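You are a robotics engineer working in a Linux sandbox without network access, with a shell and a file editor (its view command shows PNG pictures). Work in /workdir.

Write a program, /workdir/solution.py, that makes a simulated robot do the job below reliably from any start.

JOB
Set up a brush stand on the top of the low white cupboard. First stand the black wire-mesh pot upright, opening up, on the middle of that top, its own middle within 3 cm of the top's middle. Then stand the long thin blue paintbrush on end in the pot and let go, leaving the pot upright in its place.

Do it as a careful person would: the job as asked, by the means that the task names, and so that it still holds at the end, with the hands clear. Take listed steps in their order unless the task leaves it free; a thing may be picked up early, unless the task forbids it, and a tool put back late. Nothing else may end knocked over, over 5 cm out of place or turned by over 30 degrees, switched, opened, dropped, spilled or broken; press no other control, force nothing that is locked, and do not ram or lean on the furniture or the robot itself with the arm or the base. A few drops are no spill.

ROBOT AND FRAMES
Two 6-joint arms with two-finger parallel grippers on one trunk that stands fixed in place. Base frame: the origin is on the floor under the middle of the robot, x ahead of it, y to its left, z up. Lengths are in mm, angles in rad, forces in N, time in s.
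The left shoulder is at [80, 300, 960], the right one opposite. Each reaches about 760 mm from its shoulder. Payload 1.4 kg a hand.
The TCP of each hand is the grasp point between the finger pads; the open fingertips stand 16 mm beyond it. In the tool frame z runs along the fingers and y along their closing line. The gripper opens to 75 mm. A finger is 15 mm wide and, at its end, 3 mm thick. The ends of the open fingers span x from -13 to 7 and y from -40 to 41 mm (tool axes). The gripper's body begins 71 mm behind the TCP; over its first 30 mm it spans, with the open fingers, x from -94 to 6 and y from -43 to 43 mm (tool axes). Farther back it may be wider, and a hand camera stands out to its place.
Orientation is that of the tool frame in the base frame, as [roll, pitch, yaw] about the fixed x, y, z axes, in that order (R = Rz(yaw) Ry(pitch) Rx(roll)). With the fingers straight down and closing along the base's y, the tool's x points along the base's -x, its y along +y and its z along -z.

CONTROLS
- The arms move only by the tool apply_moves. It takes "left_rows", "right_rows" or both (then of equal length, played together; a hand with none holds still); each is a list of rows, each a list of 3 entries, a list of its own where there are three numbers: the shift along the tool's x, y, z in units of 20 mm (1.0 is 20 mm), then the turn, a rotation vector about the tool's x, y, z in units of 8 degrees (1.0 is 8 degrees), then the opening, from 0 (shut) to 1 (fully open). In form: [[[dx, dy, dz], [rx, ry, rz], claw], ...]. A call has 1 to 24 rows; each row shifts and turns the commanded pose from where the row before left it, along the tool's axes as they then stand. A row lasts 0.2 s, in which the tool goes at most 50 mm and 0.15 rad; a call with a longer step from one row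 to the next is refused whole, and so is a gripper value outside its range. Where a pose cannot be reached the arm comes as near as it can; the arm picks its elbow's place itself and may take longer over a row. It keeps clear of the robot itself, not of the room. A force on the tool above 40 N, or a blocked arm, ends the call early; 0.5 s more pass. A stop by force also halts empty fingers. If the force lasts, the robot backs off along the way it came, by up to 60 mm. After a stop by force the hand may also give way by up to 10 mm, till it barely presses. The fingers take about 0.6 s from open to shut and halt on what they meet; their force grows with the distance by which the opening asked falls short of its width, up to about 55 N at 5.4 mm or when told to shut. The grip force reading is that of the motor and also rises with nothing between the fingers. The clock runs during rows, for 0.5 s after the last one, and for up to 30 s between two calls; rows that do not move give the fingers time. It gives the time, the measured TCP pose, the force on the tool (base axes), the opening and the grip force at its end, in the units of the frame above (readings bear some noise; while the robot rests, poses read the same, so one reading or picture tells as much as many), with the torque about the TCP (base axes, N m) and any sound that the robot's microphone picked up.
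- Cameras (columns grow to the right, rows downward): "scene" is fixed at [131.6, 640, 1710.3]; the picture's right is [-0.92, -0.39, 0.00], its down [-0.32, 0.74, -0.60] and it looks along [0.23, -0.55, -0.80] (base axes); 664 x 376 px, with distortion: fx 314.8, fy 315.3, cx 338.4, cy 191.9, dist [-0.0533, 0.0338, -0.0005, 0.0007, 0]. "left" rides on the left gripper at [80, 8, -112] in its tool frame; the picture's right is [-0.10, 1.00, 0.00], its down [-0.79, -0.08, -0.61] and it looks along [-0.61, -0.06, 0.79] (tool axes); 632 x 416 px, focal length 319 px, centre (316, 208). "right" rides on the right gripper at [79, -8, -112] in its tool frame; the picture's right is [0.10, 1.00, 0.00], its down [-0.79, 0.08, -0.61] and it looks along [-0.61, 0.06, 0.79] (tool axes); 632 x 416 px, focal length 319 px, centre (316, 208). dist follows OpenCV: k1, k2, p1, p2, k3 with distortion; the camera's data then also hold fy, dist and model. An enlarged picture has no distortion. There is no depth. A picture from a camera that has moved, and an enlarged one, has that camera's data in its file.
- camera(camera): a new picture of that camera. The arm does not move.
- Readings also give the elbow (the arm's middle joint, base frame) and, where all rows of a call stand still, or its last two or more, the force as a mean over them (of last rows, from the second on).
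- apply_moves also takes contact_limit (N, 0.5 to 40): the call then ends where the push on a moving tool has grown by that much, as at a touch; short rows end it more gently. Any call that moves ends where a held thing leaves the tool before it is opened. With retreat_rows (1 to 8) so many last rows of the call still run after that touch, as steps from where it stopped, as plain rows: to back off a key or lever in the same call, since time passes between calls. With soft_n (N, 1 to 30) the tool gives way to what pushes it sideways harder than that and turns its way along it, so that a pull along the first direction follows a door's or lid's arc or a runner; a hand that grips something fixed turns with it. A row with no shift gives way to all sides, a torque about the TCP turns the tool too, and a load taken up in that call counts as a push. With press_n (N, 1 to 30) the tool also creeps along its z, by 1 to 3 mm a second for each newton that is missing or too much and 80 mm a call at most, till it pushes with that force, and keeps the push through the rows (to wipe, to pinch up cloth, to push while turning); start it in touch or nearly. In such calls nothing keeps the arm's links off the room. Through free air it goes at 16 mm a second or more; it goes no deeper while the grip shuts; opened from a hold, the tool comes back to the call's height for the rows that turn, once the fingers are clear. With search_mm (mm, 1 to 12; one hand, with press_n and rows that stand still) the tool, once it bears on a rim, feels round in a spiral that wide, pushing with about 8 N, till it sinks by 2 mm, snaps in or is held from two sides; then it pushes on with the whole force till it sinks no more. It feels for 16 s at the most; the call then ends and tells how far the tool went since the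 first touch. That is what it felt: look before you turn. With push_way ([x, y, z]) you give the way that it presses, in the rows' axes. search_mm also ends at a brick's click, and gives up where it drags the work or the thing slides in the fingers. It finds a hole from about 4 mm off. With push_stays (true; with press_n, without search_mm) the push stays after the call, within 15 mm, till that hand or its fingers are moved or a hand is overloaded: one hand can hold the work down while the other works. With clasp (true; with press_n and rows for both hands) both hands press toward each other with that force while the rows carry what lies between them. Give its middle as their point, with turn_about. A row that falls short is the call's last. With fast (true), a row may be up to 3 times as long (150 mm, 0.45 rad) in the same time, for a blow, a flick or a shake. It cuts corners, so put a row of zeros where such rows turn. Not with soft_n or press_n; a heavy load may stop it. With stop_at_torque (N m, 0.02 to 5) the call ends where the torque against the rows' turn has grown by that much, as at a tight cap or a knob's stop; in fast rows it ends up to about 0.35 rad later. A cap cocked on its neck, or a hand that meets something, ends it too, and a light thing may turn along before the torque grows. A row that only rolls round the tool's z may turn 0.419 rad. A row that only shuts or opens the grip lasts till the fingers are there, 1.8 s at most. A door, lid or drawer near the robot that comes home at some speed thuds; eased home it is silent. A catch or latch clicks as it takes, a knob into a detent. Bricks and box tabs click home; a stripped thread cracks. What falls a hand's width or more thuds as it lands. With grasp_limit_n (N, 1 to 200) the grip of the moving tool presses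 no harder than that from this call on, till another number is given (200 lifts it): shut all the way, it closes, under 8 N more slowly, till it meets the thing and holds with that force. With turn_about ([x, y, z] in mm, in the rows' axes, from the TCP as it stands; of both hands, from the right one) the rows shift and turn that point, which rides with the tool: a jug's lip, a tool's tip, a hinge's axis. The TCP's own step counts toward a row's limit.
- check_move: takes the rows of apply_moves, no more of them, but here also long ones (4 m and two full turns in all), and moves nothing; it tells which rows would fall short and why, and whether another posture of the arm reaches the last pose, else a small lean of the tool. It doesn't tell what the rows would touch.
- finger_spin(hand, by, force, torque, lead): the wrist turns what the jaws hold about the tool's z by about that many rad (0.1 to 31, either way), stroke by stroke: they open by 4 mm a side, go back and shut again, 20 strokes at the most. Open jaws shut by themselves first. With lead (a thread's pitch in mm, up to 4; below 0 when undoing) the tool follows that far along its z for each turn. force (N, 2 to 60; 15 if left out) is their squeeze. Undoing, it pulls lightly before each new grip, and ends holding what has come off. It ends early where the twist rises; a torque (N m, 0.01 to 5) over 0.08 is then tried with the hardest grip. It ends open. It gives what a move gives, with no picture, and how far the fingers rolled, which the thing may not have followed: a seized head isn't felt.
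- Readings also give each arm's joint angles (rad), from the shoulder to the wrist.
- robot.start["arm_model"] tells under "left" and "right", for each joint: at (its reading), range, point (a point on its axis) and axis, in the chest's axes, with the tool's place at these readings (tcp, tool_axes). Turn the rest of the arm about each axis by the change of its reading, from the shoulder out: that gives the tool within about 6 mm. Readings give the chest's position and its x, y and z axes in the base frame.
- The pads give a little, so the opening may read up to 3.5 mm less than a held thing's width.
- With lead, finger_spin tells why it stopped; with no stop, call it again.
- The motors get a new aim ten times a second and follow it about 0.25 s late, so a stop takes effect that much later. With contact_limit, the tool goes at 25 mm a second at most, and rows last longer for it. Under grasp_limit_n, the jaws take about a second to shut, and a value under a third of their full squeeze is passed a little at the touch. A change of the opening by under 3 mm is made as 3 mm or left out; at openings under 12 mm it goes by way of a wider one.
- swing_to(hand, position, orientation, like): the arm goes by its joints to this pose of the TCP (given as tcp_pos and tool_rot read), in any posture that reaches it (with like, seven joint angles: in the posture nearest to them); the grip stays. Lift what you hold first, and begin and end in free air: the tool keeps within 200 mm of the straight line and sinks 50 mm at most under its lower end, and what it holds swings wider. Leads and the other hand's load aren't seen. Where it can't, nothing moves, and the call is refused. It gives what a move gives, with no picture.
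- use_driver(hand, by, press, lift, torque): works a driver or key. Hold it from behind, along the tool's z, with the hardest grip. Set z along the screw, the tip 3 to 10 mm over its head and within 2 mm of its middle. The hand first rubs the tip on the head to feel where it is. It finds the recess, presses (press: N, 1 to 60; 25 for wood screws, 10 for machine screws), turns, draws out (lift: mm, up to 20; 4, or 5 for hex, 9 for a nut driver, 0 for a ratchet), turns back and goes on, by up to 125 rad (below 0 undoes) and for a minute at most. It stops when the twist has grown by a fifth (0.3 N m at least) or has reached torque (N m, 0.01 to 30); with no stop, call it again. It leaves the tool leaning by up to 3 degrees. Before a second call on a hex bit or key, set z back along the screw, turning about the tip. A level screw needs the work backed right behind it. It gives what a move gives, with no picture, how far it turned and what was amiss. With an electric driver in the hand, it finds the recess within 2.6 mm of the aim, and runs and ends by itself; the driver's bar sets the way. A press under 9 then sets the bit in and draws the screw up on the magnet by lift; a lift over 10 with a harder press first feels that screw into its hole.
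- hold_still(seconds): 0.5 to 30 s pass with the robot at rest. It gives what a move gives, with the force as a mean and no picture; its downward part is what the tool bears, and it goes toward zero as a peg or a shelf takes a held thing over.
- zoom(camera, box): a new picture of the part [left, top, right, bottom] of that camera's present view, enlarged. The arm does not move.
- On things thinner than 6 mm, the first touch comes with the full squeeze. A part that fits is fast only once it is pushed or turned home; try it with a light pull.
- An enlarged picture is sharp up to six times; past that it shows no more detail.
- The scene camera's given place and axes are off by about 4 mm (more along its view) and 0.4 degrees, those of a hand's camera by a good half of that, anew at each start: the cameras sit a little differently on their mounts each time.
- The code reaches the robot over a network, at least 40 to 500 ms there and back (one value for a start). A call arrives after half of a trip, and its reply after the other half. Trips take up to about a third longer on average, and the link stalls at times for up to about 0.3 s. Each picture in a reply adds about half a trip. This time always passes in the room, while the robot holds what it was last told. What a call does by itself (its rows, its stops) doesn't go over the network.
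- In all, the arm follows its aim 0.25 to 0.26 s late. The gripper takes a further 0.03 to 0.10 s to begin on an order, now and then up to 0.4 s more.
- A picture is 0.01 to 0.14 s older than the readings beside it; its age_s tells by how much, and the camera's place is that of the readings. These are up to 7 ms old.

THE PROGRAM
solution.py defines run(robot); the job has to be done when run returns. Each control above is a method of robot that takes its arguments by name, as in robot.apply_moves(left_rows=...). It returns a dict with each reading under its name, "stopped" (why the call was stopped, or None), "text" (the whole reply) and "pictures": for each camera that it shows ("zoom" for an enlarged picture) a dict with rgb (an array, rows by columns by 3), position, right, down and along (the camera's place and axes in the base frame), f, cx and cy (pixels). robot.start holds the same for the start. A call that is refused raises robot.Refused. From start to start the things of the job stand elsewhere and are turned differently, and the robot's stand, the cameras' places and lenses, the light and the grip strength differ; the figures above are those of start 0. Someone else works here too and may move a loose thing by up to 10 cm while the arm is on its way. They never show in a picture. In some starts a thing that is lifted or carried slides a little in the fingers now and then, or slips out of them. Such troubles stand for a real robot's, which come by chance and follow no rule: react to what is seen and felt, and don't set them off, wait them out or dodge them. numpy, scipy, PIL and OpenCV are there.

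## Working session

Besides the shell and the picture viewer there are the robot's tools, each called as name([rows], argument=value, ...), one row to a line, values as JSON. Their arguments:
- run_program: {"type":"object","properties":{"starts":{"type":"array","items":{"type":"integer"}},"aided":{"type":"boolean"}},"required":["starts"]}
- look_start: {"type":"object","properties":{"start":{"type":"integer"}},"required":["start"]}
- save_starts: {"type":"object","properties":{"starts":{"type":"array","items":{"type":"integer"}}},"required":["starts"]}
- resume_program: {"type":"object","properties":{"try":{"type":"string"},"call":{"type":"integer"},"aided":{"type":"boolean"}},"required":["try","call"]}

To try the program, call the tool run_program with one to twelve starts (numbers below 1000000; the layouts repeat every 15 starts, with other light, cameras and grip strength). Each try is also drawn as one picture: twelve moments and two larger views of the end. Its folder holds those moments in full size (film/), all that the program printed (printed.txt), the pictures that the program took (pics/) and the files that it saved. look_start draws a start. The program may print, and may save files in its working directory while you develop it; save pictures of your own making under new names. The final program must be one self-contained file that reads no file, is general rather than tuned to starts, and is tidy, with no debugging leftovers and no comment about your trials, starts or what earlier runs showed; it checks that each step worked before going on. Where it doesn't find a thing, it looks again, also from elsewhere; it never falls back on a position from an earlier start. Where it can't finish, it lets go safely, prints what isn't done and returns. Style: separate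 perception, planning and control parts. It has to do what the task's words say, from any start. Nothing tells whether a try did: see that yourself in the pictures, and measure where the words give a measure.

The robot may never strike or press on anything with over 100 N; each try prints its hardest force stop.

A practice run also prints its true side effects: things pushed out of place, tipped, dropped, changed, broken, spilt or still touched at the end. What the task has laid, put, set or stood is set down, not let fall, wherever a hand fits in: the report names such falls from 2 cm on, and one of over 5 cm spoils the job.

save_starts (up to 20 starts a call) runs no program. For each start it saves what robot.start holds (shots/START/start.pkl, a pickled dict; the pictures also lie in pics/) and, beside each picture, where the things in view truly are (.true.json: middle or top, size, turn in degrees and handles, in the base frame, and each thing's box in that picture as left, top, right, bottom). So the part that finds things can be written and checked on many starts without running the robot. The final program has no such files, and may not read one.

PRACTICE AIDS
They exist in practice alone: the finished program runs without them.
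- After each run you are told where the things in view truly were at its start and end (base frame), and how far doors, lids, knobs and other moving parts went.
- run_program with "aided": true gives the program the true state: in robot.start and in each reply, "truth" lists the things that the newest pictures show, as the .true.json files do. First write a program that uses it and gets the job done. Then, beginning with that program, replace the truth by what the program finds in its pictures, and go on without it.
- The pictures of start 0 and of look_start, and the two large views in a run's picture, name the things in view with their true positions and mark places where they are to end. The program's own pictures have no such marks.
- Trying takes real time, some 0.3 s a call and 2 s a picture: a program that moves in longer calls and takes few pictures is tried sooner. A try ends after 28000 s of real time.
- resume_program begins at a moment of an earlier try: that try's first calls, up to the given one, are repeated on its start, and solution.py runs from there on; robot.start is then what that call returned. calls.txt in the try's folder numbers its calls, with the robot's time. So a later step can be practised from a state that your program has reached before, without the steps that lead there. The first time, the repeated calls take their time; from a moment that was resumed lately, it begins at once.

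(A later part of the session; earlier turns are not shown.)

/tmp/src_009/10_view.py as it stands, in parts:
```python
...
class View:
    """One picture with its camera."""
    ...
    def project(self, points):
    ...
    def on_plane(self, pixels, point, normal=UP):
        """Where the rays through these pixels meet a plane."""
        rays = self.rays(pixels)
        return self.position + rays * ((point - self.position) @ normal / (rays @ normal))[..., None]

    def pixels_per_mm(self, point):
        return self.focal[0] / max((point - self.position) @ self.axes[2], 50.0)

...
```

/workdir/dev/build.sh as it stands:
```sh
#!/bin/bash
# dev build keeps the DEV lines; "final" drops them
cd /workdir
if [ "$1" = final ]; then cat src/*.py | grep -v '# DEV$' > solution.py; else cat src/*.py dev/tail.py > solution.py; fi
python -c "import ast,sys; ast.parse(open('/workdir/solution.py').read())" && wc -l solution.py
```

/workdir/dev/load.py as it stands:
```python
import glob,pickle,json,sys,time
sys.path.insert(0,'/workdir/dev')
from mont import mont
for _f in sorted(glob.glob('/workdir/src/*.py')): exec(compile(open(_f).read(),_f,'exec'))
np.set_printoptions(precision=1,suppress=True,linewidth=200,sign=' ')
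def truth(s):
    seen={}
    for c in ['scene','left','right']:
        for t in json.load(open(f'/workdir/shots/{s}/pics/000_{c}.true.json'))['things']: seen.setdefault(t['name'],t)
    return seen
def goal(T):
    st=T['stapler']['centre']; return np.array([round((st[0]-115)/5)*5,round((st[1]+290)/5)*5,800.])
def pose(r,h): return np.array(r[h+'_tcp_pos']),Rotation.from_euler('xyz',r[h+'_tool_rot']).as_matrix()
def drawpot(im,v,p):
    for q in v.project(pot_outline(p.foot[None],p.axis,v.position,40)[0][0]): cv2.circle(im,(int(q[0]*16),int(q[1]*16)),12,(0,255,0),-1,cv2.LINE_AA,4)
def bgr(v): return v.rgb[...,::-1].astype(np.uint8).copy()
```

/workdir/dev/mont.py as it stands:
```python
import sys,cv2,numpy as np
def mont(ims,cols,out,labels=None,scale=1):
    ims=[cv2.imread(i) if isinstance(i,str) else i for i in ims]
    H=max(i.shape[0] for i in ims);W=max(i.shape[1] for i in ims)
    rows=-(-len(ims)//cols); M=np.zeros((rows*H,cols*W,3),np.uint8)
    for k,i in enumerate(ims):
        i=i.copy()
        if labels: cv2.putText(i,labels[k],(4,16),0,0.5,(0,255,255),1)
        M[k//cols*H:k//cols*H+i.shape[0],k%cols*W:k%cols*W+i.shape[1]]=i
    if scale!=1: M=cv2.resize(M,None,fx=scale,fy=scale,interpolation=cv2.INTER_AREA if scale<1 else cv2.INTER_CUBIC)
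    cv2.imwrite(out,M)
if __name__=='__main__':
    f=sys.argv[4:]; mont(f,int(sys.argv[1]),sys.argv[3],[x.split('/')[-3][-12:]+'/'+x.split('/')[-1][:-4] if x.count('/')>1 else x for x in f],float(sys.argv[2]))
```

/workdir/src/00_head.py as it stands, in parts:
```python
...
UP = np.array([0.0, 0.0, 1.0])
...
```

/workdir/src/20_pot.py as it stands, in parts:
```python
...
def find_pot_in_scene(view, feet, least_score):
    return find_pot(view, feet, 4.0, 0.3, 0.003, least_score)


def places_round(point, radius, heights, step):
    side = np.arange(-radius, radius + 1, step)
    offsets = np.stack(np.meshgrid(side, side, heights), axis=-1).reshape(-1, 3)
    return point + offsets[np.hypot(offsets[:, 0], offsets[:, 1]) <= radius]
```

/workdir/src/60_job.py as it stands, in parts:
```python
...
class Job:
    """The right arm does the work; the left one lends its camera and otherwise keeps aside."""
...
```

```bash
cd /workdir; sed 's/ lag \[[^]]*\]//' runs/010_start22/detail.txt | cut -c1-150 | sed -n '8,175p'
```

```text
  17.8 r swing<travel<look_at<locate_pot to [423, -210, 968] err [1, 0, 0] Fz -4 w 75.0 
   pot [ 543.6 -167.7  803.4] [-0.6  2.5] [1.0, 1.0, 0.52]
   pot [ 548.5 -173.   800.5] [ 0.1 -0.3] [0.78, 0.77, 0.78]
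The pot is 273 mm from the middle of the top.
   brush [ 416.2 -106.5  804.5] [-0.48 -0.88 -0.  ] 0.972 [150  12] depth 0.0
  23.6 r go<line_up_on_pot<move_pot to [552, -197, 937] err [-1, 1, 2] Fz -1 w 44.1 
   rim [ 545.3 -181.4  801.6] [-1.2  2.9] [0.89, 0.67, 0.89, 0.64, 0.89, 0.89, 0.63, 0.63, 0.66, 0.28, 0.41, 0.68, 0.4]
  27.9 r go<line_up_on_pot<move_pot to [551, -209, 935] err [1, 0, -1] Fz 0 w 44.1 
   rim [ 543.7 -181.   801.4] [-1.2  2.9] [0.53, 0.93, 0.93, 0.55, 0.58, 0.93, 0.93, 0.56, 0.68, 0.93, 0.93, 0.67, 0.7]
  31.8 r go<move_pot to [551, -211, 895] err [1, 0, 0] Fz 2 w 44.1 
  34.9 r grip<move_pot to [552, -211, 895] err [1, 0, 0] Fz 1 w 5.9 
  36.2 r go<lift<move_pot to [553, -211, 918] err [-4, -1, -8] Fz -3 w 6.1 
  37.2 r settle<go<lift<move_pot to [553, -211, 918] err [0, -1, 0] Fz -2 w 6.1 
  39.4 r go<move_pot to [535, 68, 918] err [17, -193, 10] Fz 0 w 0.0 ['stopped in row 5 (right hand): the held thing left the tool; the commanded pose
  40.5 r grip<set_pot_down<move_pot to [552, -125, 928] err [0, 0, 0] Fz -1 w 35.9 
  42.3 r go<lift<set_pot_down<move_pot to [552, -125, 968] err [0, 0, -2] Fz -4 w 35.9 
Setback: the right arm was stopped: stopped in row 5 (right hand): the held thing left the tool; the commanded pose is now the measured one.
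  44.6 r swing<travel<look_at<locate_pot to [418, -202, 968] err [1, 2, 3] Fz 2 w 75.0 
   pot [ 534.9 -125.4  803.1] [-0.1  2.9] [0.99, 0.99, 1.0]
   pot [ 541.8 -127.   800.4] [ 0.2 -0.3] [0.69, 0.73, 0.79]
The pot is 226 mm from the middle of the top.
   brush [ 416.2 -106.5  804.5] [-0.47 -0.88 -0.  ] 0.973 [149  13] depth 0.0
  50.3 r go<line_up_on_pot<move_pot to [547, -152, 937] err [-4, -3, -4] Fz -1 w 45.0 
  51.3 r settle<go<line_up_on_pot<move_pot to [547, -152, 937] err [1, 0, 1] Fz 1 w 45.0 
   rim [ 538.4 -132.1  801.5] [-1.5  2.5] [0.98, 0.98, 0.98, 0.98, 0.39, 0.37, 0.98, 0.57, 0.67, 0.39, 0.42, 0.66, 0.67]
  56.0 r go<move_pot to [548, -162, 895] err [0, 0, 0] Fz 1 w 45.0 
  59.5 r grip<move_pot to [548, -162, 895] err [0, 1, -1] Fz 1 w 5.1 
  60.8 r go<lift<move_pot to [548, -161, 918] err [-4, -1, -10] Fz -6 w 5.1 
  61.7 r settle<go<lift<move_pot to [548, -161, 918] err [-1, -1, 0] Fz -3 w 5.1 
  64.9 r go<move_pot to [536, 70, 918] err [-1, -1, 3] Fz -3 w 4.4 
  66.2 r touch_down<set_pot_down<move_pot to [536, 70, 901] err [1, -3, 0] Fz 1 w 4.4 
  67.2 r touch_down<set_pot_down<move_pot to [536, 69, 895] err [2, 3, 5] Fz 2 w 4.4 
  68.4 r touch_down<set_pot_down<move_pot to [537, 71, 888] err [9, 6, 14] Fz 4 w 4.4 
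  69.9 r touch_down<set_pot_down<move_pot to [536, 70, 902] err [3, 2, 0] Fz -3 w 4.4 
  71.0 r grip<set_pot_down<move_pot to [538, 72, 902] err [0, 1, 2] Fz -2 w 36.5 
  72.8 r go<lift<set_pot_down<move_pot to [539, 73, 944] err [1, 0, 4] Fz -2 w 36.5 
  75.0 r swing<travel<look_at<locate_pot to [416, 7, 968] err [-1, 0, 5] Fz -1 w 75.0 
   pot [517.7 109.1 807.1] [-1.4  0.8] [0.97, 0.97, 0.97]
   pot [523.4 101.5 800.1] [-0.1 -0.1] [0.44, 0.39, 0.13]
The pot is 12 mm from the middle of the top.
  81.3 r swing<travel<clear_view<locate_brush<stand_brush to [300, -300, 968] err [1, -3, 3] Fz 3 w 75.0 
   brush [ 416.6 -105.8  804.5] [-0.48 -0.88 -0.  ] 0.972 [149  13] depth 0.0
   grasp Grasp(distance=120.0, tilt=np.float64(0.0), sense=-1) False
  84.8 r swing<travel<pick_brush<stand_brush to [413, -112, 948] err [-4, 1, 1] Fz 0 w 31.9 
  86.6 r go<travel<pick_brush<stand_brush to [413, -112, 861] err [-1, 1, -1] Fz 0 w 31.9 
   brush [417.8 -97.6 804.5] [-0.41 -0.91 -0.  ] 0.996 [165   0] depth 0.0
  88.8 r touch_down<close_on_brush<pick_brush<stand_brush to [415, -104, 823] err [0, 0, -1] Fz 2 w 31.9 
  89.7 r touch_down<close_on_brush<pick_brush<stand_brush to [415, -104, 816] err [0, 0, 0] Fz 4 w 31.9 
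  90.7 r touch_down<close_on_brush<pick_brush<stand_brush to [415, -104, 810] err [0, 0, 6] Fz 4 w 31.9 
  91.6 r touch_down<close_on_brush<pick_brush<stand_brush to [415, -104, 815] err [1, -1, 0] Fz 3 w 31.9 
  93.6 r grip<close_on_brush<pick_brush<stand_brush to [415, -105, 816] err [-2, 1, 0] Fz 2 w 7.8 
  95.4 r go<lift<carry_brush<lay_brush to [413, -105, 861] err [0, -1, -4] Fz -2 w 7.8 
  97.3 r go<rise<travel<carry_brush to [414, -105, 948] err [-1, 1, 3] Fz 0 w 7.8 
 100.3 r swing<travel<carry_brush<lay_brush<stand_brush to [401, -149, 948] err [-1, 1, 2] Fz 0 w 7.8 
 102.0 r go<travel<carry_brush<lay_brush to [401, -149, 861] err [1, 2, 2] Fz 2 w 7.8 
 103.8 r touch_down<lay_brush<stand_brush to [401, -149, 823] err [0, -2, -1] Fz 1 w 7.8 
 104.7 r touch_down<lay_brush<stand_brush to [401, -150, 816] err [1, 0, -1] Fz 2 w 7.8 
 105.7 r touch_down<lay_brush<stand_brush to [401, -149, 810] err [0, -1, 5] Fz 7 w 7.8 
 106.6 r touch_down<lay_brush<stand_brush to [401, -149, 815] err [1, -1, 1] Fz 1 w 7.8 
 107.8 r grip<lay_brush<stand_brush to [402, -150, 815] err [-6, -2, 0] Fz 4 w 27.6 
 109.5 r go<lift<lay_brush<stand_brush to [396, -153, 861] err [4, 2, -2] Fz -3 w 27.7 
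 111.3 r go<rise<travel<clear_view to [399, -150, 948] err [-1, -1, 1] Fz -2 w 27.7 
 115.2 r swing<travel<clear_view<locate_brush<stand_brush to [300, -300, 968] err [1, 0, 1] Fz 2 w 27.7 
   brush [ 397.3 -154.7  804.5] [ 0.34 -0.94 -0.  ] 0.969 [146  11] depth 0.0
   grasp Grasp(distance=np.float64(140.0), tilt=np.float64(0.0), sense=1) True
 119.6 r swing<travel<pick_brush<stand_brush to [407, -181, 948] err [2, 0, 0] Fz -2 w 31.7 
 121.3 r go<travel<pick_brush<stand_brush to [407, -181, 861] err [0, 1, 0] Fz 2 w 31.7 
   brush [ 387.2 -145.   804.5] [ 0.42 -0.91  0.  ] 0.996 [79 27] depth 0.0
 123.0 r go<pick_brush<stand_brush to [399, -170, 861] err [-1, 0, -2] Fz -1 w 31.7 
   brush [ 388.2 -144.4  804.5] [ 0.42 -0.91  0.  ] 0.995 [93 27] depth 0.0
 125.2 r touch_down<close_on_brush<pick_brush<stand_brush to [400, -169, 823] err [0, 1, 1] Fz 2 w 31.7 
 126.1 r touch_down<close_on_brush<pick_brush<stand_brush to [400, -169, 818] err [-1, -1, -2] Fz 4 w 31.7 
 127.0 r touch_down<close_on_brush<pick_brush<stand_brush to [399, -169, 810] err [0, 0, 5] Fz 8 w 31.5 
 128.0 r touch_down<close_on_brush<pick_brush<stand_brush to [400, -169, 816] err [-2, 0, 1] Fz 1 w 31.7 
 130.2 r grip<close_on_brush<pick_brush<stand_brush to [398, -169, 816] err [2, 0, 0] Fz 1 w 8.2 
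 134.3 l swing<fold_left<ready_left<insert_brush<stand_brush to [250, 236, 1050] err [-2, 0, 1] Fz 1 w 75.0 
 136.6 r go<lift<carry_brush<insert_brush to [400, -169, 862] err [-1, 0, -1] Fz -2 w 8.0 
 138.9 r go<rise<travel<carry_brush to [399, -169, 948] err [0, 0, -1] Fz 0 w 0.0 ['stopped in row 5 (right hand): the held thing left the tool; the c
Setback: the right arm was stopped: stopped in row 5 (right hand): the held thing left the tool; the commanded pose is now the measured one.
 142.7 r swing<travel<look_at<locate_pot to [420, 22, 968] err [1, 1, 1] Fz 1 w 75.0 
   pot [518.7 109.7 806.5] [-1.3  0.6] [0.97, 0.97, 0.98]
 148.6 l swing<fold_left<measure_pot_shift to [128, 488, 1050] err [0, 3, 1] Fz 0 w 75.0 
   pot [523.4 101.6 800.1] [-0.1 -0.1] [0.44, 0.44, 0.12]
The pot is 13 mm from the middle of the top.
 153.4 r swing<travel<clear_view<locate_brush<stand_brush to [300, -300, 968] err [-1, 2, 1] Fz 2 w 75.0 
   brush [ 398.9 -167.1  804.5] [ 0.36 -0.93  0.  ] 0.971 [149  11] depth 0.0
   grasp Grasp(distance=np.float64(140.0), tilt=np.float64(0.0), sense=1) True
 157.6 r swing<travel<pick_brush<stand_brush to [409, -193, 948] err [2, -2, -1] Fz -2 w 32.1 
 159.3 r go<travel<pick_brush<stand_brush to [409, -193, 861] err [1, 0, 0] Fz 1 w 32.1 
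   brush [ 389.  -158.   804.5] [ 0.44 -0.9   0.  ] 0.996 [79 28] depth 0.0
 160.9 r go<pick_brush<stand_brush to [401, -183, 861] err [-1, 0, -4] Fz -1 w 32.1 
 161.9 r settle<go<pick_brush<stand_brush to [401, -183, 861] err [-2, -1, -2] Fz -2 w 32.1 
   brush [ 389.8 -158.1  804.5] [ 0.44 -0.9   0.  ] 0.995 [93 27] depth 0.0
 164.1 r touch_down<close_on_brush<pick_brush<stand_brush to [402, -183, 823] err [2, 1, 0] Fz 2 w 32.1 
 165.0 r touch_down<close_on_brush<pick_brush<stand_brush to [403, -182, 817] err [-1, 0, -1] Fz 3 w 32.1 
 165.9 r touch_down<close_on_brush<pick_brush<stand_brush to [402, -183, 810] err [0, 0, 6] Fz 7 w 31.9 
 166.9 r touch_down<close_on_brush<pick_brush<stand_brush to [402, -183, 816] err [0, 0, 1] Fz 0 w 32.1 
 168.8 r grip<close_on_brush<pick_brush<stand_brush to [402, -183, 817] err [0, 0, 0] Fz 0 w 8.2 
 173.0 l swing<fold_left<ready_left<insert_brush<stand_brush to [250, 237, 1050] err [-3, 3, -1] Fz 1 w 75.0 
 175.3 r go<lift<carry_brush<insert_brush to [401, -183, 862] err [0, 0, 1] Fz -2 w 7.8 
 177.3 r go<rise<travel<carry_brush to [401, -183, 948] err [0, 0, 0] Fz 0 w 0.0 ['stopped in row 5 (right hand): the held thing left the tool; the co
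Setback: the right arm was stopped: stopped in row 5 (right hand): the held thing left the tool; the commanded pose is now the measured one.
 181.1 r swing<travel<look_at<locate_pot to [421, 23, 968] err [1, 0, 0] Fz 0 w 75.0 
   pot [518.9 109.7 805.7] [-1.3  0.5] [0.97, 0.68, 0.97]
 187.2 l swing<fold_left<measure_pot_shift to [128, 488, 1050] err [1, 3, 1] Fz -2 w 75.0 
   pot [523.2 101.6 800.2] [-0.1 -0.1] [0.49, 0.48, 0.14]
The pot is 13 mm from the middle of the top.
 191.9 r swing<travel<clear_view<locate_brush<stand_brush to [300, -300, 968] err [1, 1, 1] Fz 2 w 75.0 
   brush [ 398.  -176.2  804.5] [ 0.38 -0.92 -0.  ] 0.972 [145  11] depth 0.0
   grasp Grasp(distance=np.float64(140.0), tilt=np.float64(0.0), sense=1) True
 196.1 r swing<travel<pick_brush<stand_brush to [408, -202, 948] err [1, -2, 0] Fz -3 w 31.9 
 197.9 r go<travel<pick_brush<stand_brush to [408, -202, 861] err [1, 2, -3] Fz 2 w 31.9 
   brush [ 388.2 -166.8  804.5] [ 0.46 -0.89  0.  ] 0.996 [80 28] depth 0.0
 199.4 r go<pick_brush<stand_brush to [401, -191, 861] err [-3, 1, -3] Fz -1 w 31.9 
 200.4 r settle<go<pick_brush<stand_brush to [401, -191, 861] err [-3, 0, -1] Fz -2 w 31.9 
   brush [ 388.6 -166.7  804.5] [ 0.46 -0.89  0.  ] 0.995 [95 27] depth 0.0
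 202.5 r touch_down<close_on_brush<pick_brush<stand_brush to [401, -191, 823] err [2, 0, 0] Fz 2 w 31.9 
 203.5 r touch_down<close_on_brush<pick_brush<stand_brush to [402, -191, 817] err [-1, 1, -1] Fz 4 w 31.9 
 204.4 r touch_down<close_on_brush<pick_brush<stand_brush to [401, -191, 810] err [0, 0, 5] Fz 6 w 31.7 
 205.4 r touch_down<close_on_brush<pick_brush<stand_brush to [401, -191, 816] err [0, 1, 0] Fz 3 w 31.9 
 207.3 r grip<close_on_brush<pick_brush<stand_brush to [401, -190, 816] err [3, 1, 0] Fz 4 w 8.2 
 211.5 l swing<fold_left<ready_left<insert_brush<stand_brush to [250, 237, 1050] err [-3, 2, -1] Fz -1 w 75.0 
 213.2 r go<lift<carry_brush<insert_brush to [404, -189, 861] err [-2, -1, -2] Fz -3 w 8.2 
 215.0 r go<rise<travel<carry_brush to [402, -190, 948] err [0, 0, 0] Fz -3 w 8.2 
 219.1 r swing<travel<carry_brush<insert_brush<stand_brush to [459, 59, 1079] err [0, 2, -3] Fz -1 w 8.2 
 220.9 r go<insert_brush<stand_brush to [526, 119, 1079] err [2, 0, 5] Fz -3 w 8.2 
 221.8 r settle<go<insert_brush<stand_brush to [526, 119, 1079] err [0, 2, 4] Fz 0 w 8.2 
 222.8 r settle<go<insert_brush<stand_brush to [526, 119, 1079] err [0, 0, -1] Fz 0 w 8.2 
 225.2 l swing<watch_pot<measure_held<insert_brush<stand_brush to [343, 205, 1120] err [2, -1, -1] Fz -3 w 75.0 
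   pot [526.   95.  810.3] [-4.7  2.5] [1.0, 1.0, 1.0]
   brush [ 523.6  117.4 1047.1] [0.11 0.1  0.99] 0.978 [152  20] depth 9.7
   held [145.    7.2  13.8] [-1.   -0.09  0.  ]
 228.6 r go<insert_brush<stand_brush to [541, 123, 1011] err [-3, 1, 0] Fz -2 w 8.2 
 231.0 r touch_down<insert_brush<stand_brush to [544, 125, 953] err [0, -1, 2] Fz -1 w 8.2 
 231.9 r touch_down<insert_brush<stand_brush to [544, 125, 949] err [0, 0, 1] Fz 3 w 8.2 
 232.9 r touch_down<insert_brush<stand_brush to [544, 125, 944] err [-1, 0, -2] Fz 0 w 8.2 
 233.8 r touch_down<insert_brush<stand_brush to [544, 125, 942] err [0, -1, 0] Fz 2 w 8.2 
 235.4 r grip<insert_brush<stand_brush to [544, 125, 941] err [0, 0, -1] Fz 1 w 40.3 
 237.3 r go<insert_brush<stand_brush to [492, 78, 986] err [1, 1, -1] Fz -2 w 40.3 
 240.0 r swing<travel<look_at<locate_pot to [422, 23, 968] err [1, 1, 1] Fz 0 w 75.0 
   pot [518.9 109.5 806.9] [-1.3  0.4] [0.97, 0.97, 0.97]
   pot [526.4  95.1 810. ] [-4.6  2.3] [0.98, 0.98, 0.98]
   inside [[16.9, 18.0], [-27.8, -16.6]]
 245.5 l swing<fold_left<measure_pot_shift to [250, 237, 1050] err [-2, -1, 1] Fz 4 w 75.0 
 249.6 l swing<fold_left<measure_pot_shift to [128, 488, 1050] err [2, 3, 1] Fz -1 w 75.0 
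   pot [523.6 101.7 800.2] [-0.1 -0.1] [0.46, 0.47, 0.12]
The pot is 13 mm from the middle of the top.
 254.4 r swing<travel<clear_view<finish to [300, -300, 968] err [-3, 1, 1] Fz 2 w 75.0 
Done: the pot stands on the middle of the top with the brush in it.
```

```bash
cd /workdir; sed 's/ lag \[[^]]*\]//' runs/010_start21/detail.txt | cut -c1-150 | sed -n '6,70p'; for r in runs/010_*; do echo $r $(grep -E "grip<close_on_brush|grip<move_pot" $r/detail.txt | sed 's/.* r grip<\([a-z_]*\).*Fz \(.*\) w \([0-9.]*\).*/\1:\3/' | tr '\n' ' ') $(grep held $r/detail.txt | grep -v stopped| tr '\n' ' '); done
```

```text
   top [470.  80. 800.] 0.0 180
   pot [ 467.2 -271.   800.1] [-0.  -0.1] [1.0, 1.0, 0.33]
  18.4 r swing<travel<look_at<locate_pot to [337, -280, 968] err [0, -2, 2] Fz 3 w 75.0 
   pot [ 468.5 -227.6  816.1] [-1.5 -1.5] [0.96, 0.96, 0.63]
   pot [ 463.7 -266.6  800.3] [-0.1 -0.2] [0.61, 0.29, 0.44]
The pot is 308 mm from the middle of the top.
   brush [ 293.5 -152.8  804.5] [ 0.23 -0.97  0.  ] 0.972 [170  15] depth 0.0
  24.9 r go<line_up_on_pot<move_pot to [471, -267, 950] err [-1, -2, 0] Fz -1 w 44.0 
   rim [ 465.7 -230.8  811.5] [-2.4 -2.3] [0.68, 0.92, 0.65, 0.76, 0.92, 0.92, 0.64, 0.68, 0.69, 0.23, 0.55, 0.72, 0.32]
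  30.4 r go<move_pot to [468, -270, 905] err [0, 0, -1] Fz 2 w 44.0 
  33.5 r grip<move_pot to [468, -270, 904] err [0, 1, -1] Fz 0 w 5.0 
  35.1 r go<lift<move_pot to [468, -269, 927] err [-3, 0, -5] Fz -4 w 5.0 
  39.2 r go<move_pot to [488, 47, 927] err [-1, -1, -1] Fz -2 w 5.0 
  40.8 r touch_down<set_pot_down<move_pot to [488, 47, 910] err [-1, -2, -2] Fz 2 w 5.0 
  42.0 r touch_down<set_pot_down<move_pot to [487, 45, 902] err [1, 2, 3] Fz 2 w 5.0 
  43.1 r touch_down<set_pot_down<move_pot to [488, 47, 899] err [3, 3, 7] Fz 3 w 5.0 
  44.5 r touch_down<set_pot_down<move_pot to [488, 47, 906] err [4, 2, 1] Fz -1 w 5.0 
  45.8 r grip<set_pot_down<move_pot to [492, 48, 907] err [0, 0, 0] Fz -1 w 36.1 
  47.6 r go<lift<set_pot_down<move_pot to [491, 48, 947] err [1, 0, 3] Fz -3 w 36.1 
  49.9 r swing<travel<look_at<locate_pot to [371, -12, 968] err [-2, 0, 3] Fz 2 w 75.0 
   pot [469.9  95.5 817.6] [-0.9 -4.6] [1.0, 1.0, 0.54]
   pot [478.1  50.2 800.2] [ 0.2 -0.2] [0.72, 0.42, 0.28]
The pot is 31 mm from the middle of the top.
   brush [ 293.4 -152.1  804.5] [ 0.23 -0.97  0.  ] 0.974 [168  17] depth 0.0
  56.2 r go<line_up_on_pot<move_pot to [493, 59, 951] err [-1, -2, 4] Fz -1 w 44.0 
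  57.4 r settle<go<line_up_on_pot<move_pot to [493, 59, 951] err [1, 0, 2] Fz -1 w 44.0 
   rim [471.5  89.  814. ] [-0.7 -3.9] [0.99, 0.99, 0.99, 0.99, 0.38, 0.71, 0.99, 0.68, 0.69, 0.42, 0.72, 0.67, 0.73]
  62.0 r go<move_pot to [495, 56, 908] err [1, 0, -1] Fz 2 w 44.0 
  65.7 r grip<move_pot to [496, 56, 907] err [0, 1, 0] Fz 1 w 5.3 
  67.2 r go<lift<move_pot to [496, 57, 931] err [-3, -4, -14] Fz -3 w 5.3 
  68.4 r settle<go<lift<move_pot to [496, 57, 931] err [-1, 0, 2] Fz -2 w 5.3 
  69.7 r go<move_pot to [488, 87, 931] err [2, -1, 7] Fz -3 w 5.3 
  70.9 r settle<go<move_pot to [488, 87, 931] err [1, 1, 2] Fz 0 w 5.0 
  72.4 r touch_down<set_pot_down<move_pot to [488, 87, 914] err [1, -1, -1] Fz 1 w 5.0 
  73.6 r touch_down<set_pot_down<move_pot to [488, 86, 907] err [0, 2, 3] Fz 1 w 5.0 
  74.7 r touch_down<set_pot_down<move_pot to [488, 88, 904] err [4, 3, 6] Fz 2 w 5.0 
  76.0 r touch_down<set_pot_down<move_pot to [488, 87, 910] err [2, 3, 1] Fz -2 w 5.0 
  77.4 r grip<set_pot_down<move_pot to [490, 90, 911] err [-1, -1, -1] Fz -1 w 36.1 
  79.1 r go<lift<set_pot_down<move_pot to [489, 90, 951] err [0, 0, 0] Fz -3 w 36.1 
  81.4 r swing<travel<look_at<locate_pot to [373, 25, 968] err [-1, 0, 1] Fz 2 w 75.0 
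   pot [472.1 133.5 818. ] [ 0.2 -4. ] [0.99, 0.99, 0.99]
   pot [480.3  87.4 800.2] [ 0.3 -0.1] [0.67, 0.33, 0.28]
The pot is 13 mm from the middle of the top.
  88.5 r swing<travel<clear_view<locate_brush<stand_brush to [300, -300, 968] err [-2, -1, 4] Fz 4 w 75.0 
   brush [ 293.4 -152.3  804.5] [ 0.23 -0.97  0.  ] 0.975 [169  16] depth 0.0
   grasp Grasp(distance=np.float64(140.0), tilt=np.float64(0.0), sense=1) True
  93.8 r swing<travel<pick_brush<stand_brush to [300, -179, 948] err [-3, 0, -1] Fz 2 w 31.9 
  95.7 r go<travel<pick_brush<stand_brush to [300, -179, 861] err [-2, -1, 0] Fz 2 w 31.9 
   brush [ 297.  -117.3  804.5] [ 0.19 -0.98 -0.  ] 0.997 [61 27] depth 0.0
   grasp Grasp(distance=np.float64(140.0), tilt=np.float64(0.0), sense=1) True
  98.4 r go<rise<travel<pick_brush to [297, -180, 948] err [-1, -1, 3] Fz -3 w 31.9 
 100.0 r swing<travel<pick_brush<stand_brush to [302, -144, 948] err [0, 1, 1] Fz -2 w 31.9 
 102.0 r go<travel<pick_brush<stand_brush to [302, -144, 861] err [0, 1, 0] Fz 2 w 31.9 
   brush [ 293.8 -115.3  804.5] [ 0.19 -0.98 -0.  ] 0.996 [92 25] depth 0.0
 104.6 r touch_down<close_on_brush<pick_brush<stand_brush to [299, -142, 823] err [-1, 0, -2] Fz 1 w 31.9 
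 105.7 r touch_down<close_on_brush<pick_brush<stand_brush to [299, -142, 816] err [-1, 0, 4] Fz 6 w 31.9 
 106.9 r touch_down<close_on_brush<pick_brush<stand_brush to [299, -142, 813] err [-1, 0, 6] Fz 9 w 31.9 
 108.0 r touch_down<close_on_brush<pick_brush<stand_brush to [299, -142, 819] err [-1, 0, 0] Fz 4 w 31.9 
 110.3 r grip<close_on_brush<pick_brush<stand_brush to [298, -143, 820] err [5, 2, 0] Fz 2 w 8.1 
 114.7 l swing<fold_left<ready_left<insert_brush<stand_brush to [252, 243, 1050] err [4, 0, 1] Fz -1 w 75.0 
 116.7 r go<lift<carry_brush<insert_brush to [303, -141, 864] err [1, 0, 0] Fz -3 w 8.1 
 118.6 r go<rise<travel<carry_brush to [304, -141, 948] err [0, 0, 0] Fz -3 w 8.1 
 123.6 r swing<travel<carry_brush<insert_brush<stand_brush to [419, 71, 1091] err [1, 2, 3] Fz 2 w 8.1 
 125.5 r go<insert_brush<stand_brush to [481, 136, 1091] err [0, 1, 0] Fz -3 w 8.1 
 127.9 l swing<watch_pot<measure_held<insert_brush<stand_brush to [297, 230, 1120] err [1, -1, -2] Fz -4 w 75.0 
runs/010_start16 move_pot:5.5 close_on_brush:8.4 97.9 l swing<watch_pot<measure_held<insert_brush<stand_brush to [392, 180, 1120] err [0, -2, -1] Fz -6 w 75.0 lag [-0.5, 0.7, -0.9, 0.7, -0.3, -0.3] held [151.8 -3.6 17.8] [-1. -0.09 -0.05]
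runs/010_start18 move_pot:5.5 close_on_brush:8.0 95.5 l swing<watch_pot<measure_held<insert_brush<stand_brush to [349, 199, 1120] err [0, 0, -1] Fz -6 w 75.0 lag [-0.3, 0.7, -0.7, 0.5, -0.4, -0.3] held [145.1 -17.7 11.5] [-0.99 -0.09 0.11] held [151.6 -30.4 17.2] [-0.99 -0.1 0.12] held [151.5 -36.2 18.8] [-0.99 -0.11 0.11]
runs/010_start19 move_pot:5.8 move_pot:5.8 close_on_brush:7.6 close_on_brush:8.1 139.8 l swing<watch_pot<measure_held<insert_brush<stand_brush to [349, 203, 1120] err [0, 0, -3] Fz -6 w 75.0 lag [-0.2, 0.4, -0.8, 0.2, -0.6, -0.7] held [144.1 -13.4 54.9] [-0.98 -0.03 -0.19] held [139.4 -14.2 52. ] [-0.98 -0.03 -0.2 ]
runs/010_start20 move_pot:5.4 close_on_brush:8.3 84.0 l swing<watch_pot<measure_held<insert_brush<stand_brush to [332, 200, 1120] err [0, 2, 0] Fz -7 w 75.0 lag [0.0, 0.5, -0.3, 0.0, -0.4, -0.3] held [144.3 3.3 11.5] [-1. -0.02 -0.04]
runs/010_start21 move_pot:5.0 move_pot:5.3 close_on_brush:8.1 127.9 l swing<watch_pot<measure_held<insert_brush<stand_brush to [297, 230, 1120] err [1, -1, -2] Fz -4 w 75.0 lag [-0.5, 0.1, -0.4, 0.2, -0.7, -0.8] held [144.3 -8.8 15.6] [-0.99 -0.02 0.1 ]
runs/010_start22 move_pot:5.9 move_pot:5.1 close_on_brush:7.8 close_on_brush:8.2 close_on_brush:8.2 close_on_brush:8.2 225.2 l swing<watch_pot<measure_held<insert_brush<stand_brush to [343, 205, 1120] err [2, -1, -1] Fz -3 w 75.0 lag [-0.3, 0.2, -0.3, 0.4, -0.3, -0.3] held [145. 7.2 13.8] [-1. -0.09 0. ]
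runs/010_start24 move_pot:6.1 close_on_brush:8.3 99.4 l swing<watch_pot<measure_held<insert_brush<stand_brush to [378, 192, 1120] err [-1, 2, 1] Fz -3 w 75.0 lag [-0.1, 1.1, -0.9, 0.5, -0.5, -0.4] held [148. -11.5 15.2] [-1. -0.05 0.04]
runs/010_start25 move_pot:5.9 close_on_brush:8.0 94.1 l swing<watch_pot<measure_held<insert_brush<stand_brush to [367, 162, 1120] err [1, -1, 1] Fz -2 w 74.9 lag [-0.2, 0.5, -0.2, 0.4, -0.1, -0.2] held [148.7 -4.9 25.3] [-0.99 -0.11 0.02] held [151.9 -12.9 26.9] [-0.99 -0.11 0.03]
runs/010_start26 move_pot:5.7 close_on_brush:7.6 close_on_brush:8.0 close_on_brush:8.4 162.2 l swing<watch_pot<measure_held<insert_brush<stand_brush to [274, 243, 1120] err [1, -1, -2] Fz -5 w 74.9 lag [-0.5, 0.4, -0.8, 0.6, -0.4, -0.3] held [142.1 -18.1 4.9] [-1. -0.03 0.02] held [141.8 -22.9 5.1] [-1. -0.03 0.02]
runs/010_start27 move_pot:5.8 close_on_brush:8.3 94.8 l swing<watch_pot<measure_held<insert_brush<stand_brush to [333, 233, 1120] err [-1, -3, -1] Fz -6 w 74.9 lag [-0.9, 0.6, -0.7, 0.5, -0.6, -0.5] held [146.9 -17. 21.9] [-1. -0.08 0.03] held [151. -22.8 24.9] [-1. -0.08 0.03]
runs/010_start28 move_pot:4.7 close_on_brush:8.1 81.5 l swing<watch_pot<measure_held<insert_brush<stand_brush to [351, 165, 1120] err [1, 0, -2] Fz -7 w 75.0 lag [-0.1, 0.5, -0.8, 0.7, -0.3, -0.2] held [148.1 -20.9 15. ] [-0.99 -0.07 0.08] held [151.6 -32.8 19.7] [-0.99 -0.07 0.08] held [151.6 -31.3 19.7] [-0.99 -0.07 0.08]
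runs/010_start29 move_pot:5.7 close_on_brush:7.2 close_on_brush:8.2 130.4 l swing<watch_pot<measure_held<insert_brush<stand_brush to [294, 250, 1120] err [1, 2, -2] Fz -3 w 75.0 lag [0.4, 0.3, -0.6, 0.4, -0.1, 0.1] held [145.9 -2.2 19.8] [-1. -0.01 0.03]
```

View /workdir/runs/010_start22/film.png

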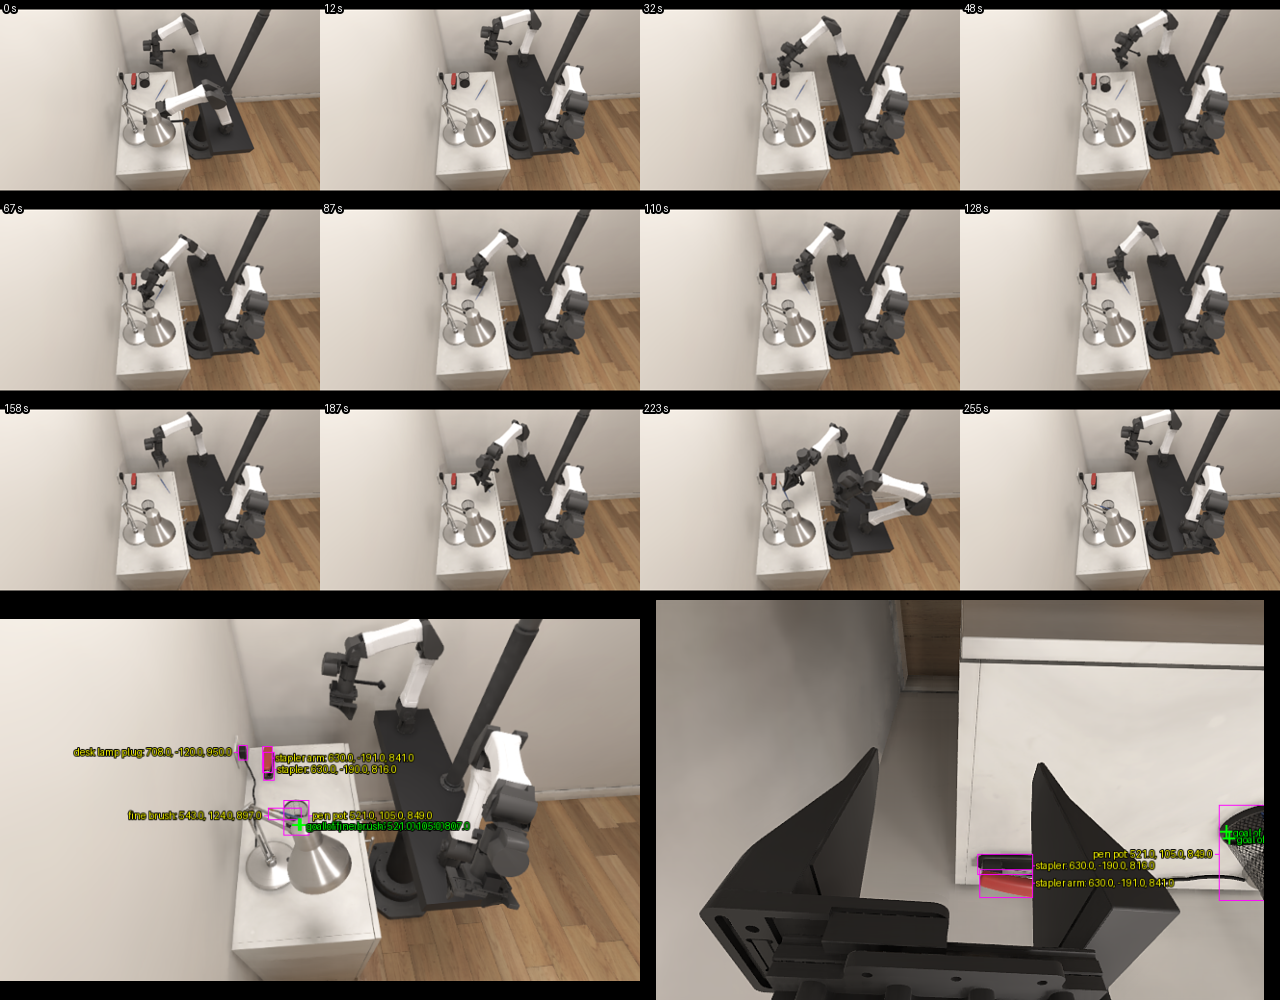

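```bash
cd /workdir; cat > dev/t_scene.py <<'EOF'
exec(open('/workdir/dev/load.py').read())
import re,io,contextlib,subprocess
def loadv(f):
    d=json.load(open(f+'.json')); d['rgb']=cv2.imread(f+'.png')[...,::-1]; return View(d)
out=[]
for r in sorted(glob.glob('/workdir/runs/010_*')):
    zs=[f[:-4] for f in sorted(glob.glob(r+'/pics/*_zoom.png'))]
    for f in (zs[0],zs[-1]):
        v=loadv(f); c=v.on_plane(v.size/2,UP*849.); c[2]=800
        print(r[-7:],f[-8:],v.size,round(v.pixels_per_mm(c),2),end='')
        p=find_pot_in_scene(v,places_round(c,80.,[0.],4.),0.0)
        im=bgr(v); drawpot(im,v,p); q=v.project(p.middle).astype(int); s=int(75*v.pixels_per_mm(c))
        im=cv2.resize(cv2.getRectSubPix(im,(2*s,2*s),tuple(map(float,q))),(310,310))
        g=f'/tmp/{r[-2:]}_{f[-8:-5]}.png'; cv2.imwrite(g,im); out.append(g)
subprocess.run(['python','/workdir/dev/mont.py','6','1','/tmp/m.png']+out)
EOF
python dev/t_scene.py
cat >> dev/tail.py <<'EOF'


class _Spy:
    """Keeps the last truth of an aided run."""
    def __init__(self, robot):
        self._robot, self.truth = robot, None

    def __getattr__(self, name):
        value = getattr(self._robot, name)
        if name not in ("camera", "zoom"):
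            return value

        def call(**k):
            reply = value(**k)
            self.truth, self.picture = reply.get("truth"), reply["pictures"]
            return reply
        return call


_measure, _dumps, _run2 = Job.measure_held, [], run


def _measure_held(self, held):
    import pickle
    before = held
    held, pot = _measure(self, held)
    spy = self.right.robot
    if spy.truth:
        _dumps.append(dict(picture=spy.picture["left"], truth=spy.truth, pose=(self.right.pose.position, self.right.pose.axes), before=(before.end, before.axis),
                           held=(held.end, held.axis), pot=(self.pot.foot, self.pot.axis), seen=(pot.foot, pot.axis)))
        pickle.dump(_dumps, open("held.pkl", "wb"))
    return held, pot


Job.measure_held = _measure_held


def run(robot):
    _run2(_Spy(robot))
EOF
dev/build.sh
```

```text
start16 012_zoom [ 664  377] 1.54   pot [ 572.6   17.5  800.5] [ 0.2 -0.3] [1.0, 0.3, 1.0]
start16 086_zoom [ 664  377] 1.53   pot [ 571.8  102.7  800.5] [ 0.2 -0.3] [0.98, 0.21, 0.98]
start18 012_zoom [ 664  377] 1.33   pot [ 461.3 -140.8  800.3] [-0.  -0.1] [1.0, 1.0, 0.37]
start18 092_zoom [ 664  377] 1.36   pot [ 516.6   93.2  800.2] [ 0.  -0.1] [0.69, 0.69, 0.14]
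start19 012_zoom [ 664  377] 1.36   pot [ 551.6 -102.2  800.1] [-0.1  0. ] [1.0, 0.49, 1.0]
start19 123_zoom [ 664  377] 1.38   pot [ 524.4  102.8  800. ] [-0.  0.] [0.47, 0.16, 0.48]
start20 012_zoom [ 664  377] 1.42   pot [ 513.6 -201.7  800.4] [ 0.1 -0.2] [1.0, 1.0, 0.21]
start20 078_zoom [ 664  377] 1.43   pot [ 508.5  100.7  800. ] [ 0.1  0. ] [0.58, 0.45, 0.25]
start21 012_zoom [ 664  377] 1.3   pot [ 463.8 -266.4  800.3] [-0.1 -0.2] [0.61, 0.61, 0.64]
start21 102_zoom [ 664  377] 1.35   pot [ 480.3   87.5  800.2] [ 0.2 -0.1] [0.67, 0.68, 0.65]
start22 012_zoom [ 664  377] 1.33   pot [ 548.5 -173.   800.5] [ 0.1 -0.3] [0.78, 0.78, 0.76]
start22 170_zoom [ 664  377] 1.35   pot [ 523.3  101.6  800.2] [-0.1 -0.1] [0.49, 0.47, 0.21]
start24 012_zoom [ 664  377] 1.37   pot [560.1 -18.9 800.5] [ 0.1 -0.3] [1.0, 0.84, 0.99]
start24 090_zoom [ 664  377] 1.39   pot [ 552.4   90.7  800.1] [ 0.1  0. ] [0.63, 0.19, 0.17]
start25 012_zoom [ 664  377] 1.32   pot [ 440.9 -182.1  800.5] [ 0.1 -0.3] [1.0, 1.0, 0.39]
start25 079_zoom [ 664  377] 1.35   pot [ 525.1   46.9  800.5] [ 0.1 -0.4] [0.98, 0.98, 0.98]
start26 012_zoom [ 664  377] 1.47   pot [ 512.1   22.2  800.1] [ 0.3 -0.3] [0.68, 0.43, 0.22]
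start26 139_zoom [ 664  377] 1.45   pot [ 455.8  164.7  800.2] [ 0.5 -0. ] [0.72, 0.39, 0.71]
start27 012_zoom [ 664  377] 1.43   pot [ 454.7   32.3  800.3] [ 0.1 -0.3] [1.0, 0.31, 1.0]
start27 089_zoom [ 664  377] 1.42   pot [ 504.7  148.9  800.2] [-0.  -0.2] [0.7, 0.7, 0.7]
start28 011_zoom [ 664  377] 1.35   pot [594.3 -80.7 800.4] [ 0.3 -0.2] [0.88, 0.88, 0.78]
start28 080_zoom [ 664  377] 1.37   pot [ 518.6   50.9  800.4] [ 0.3 -0.4] [0.78, 0.75, 0.82]
start29 012_zoom [ 664  377] 1.32   pot [ 469.5 -125.3  800.3] [ 0.  -0.2] [1.0, 1.0, 0.4]
start29 114_zoom [ 664  377] 1.36   pot [ 479.2  159.8  800.4] [ 0.1 -0.4] [1.0, 1.0, 1.0]
1295 solution.py
```

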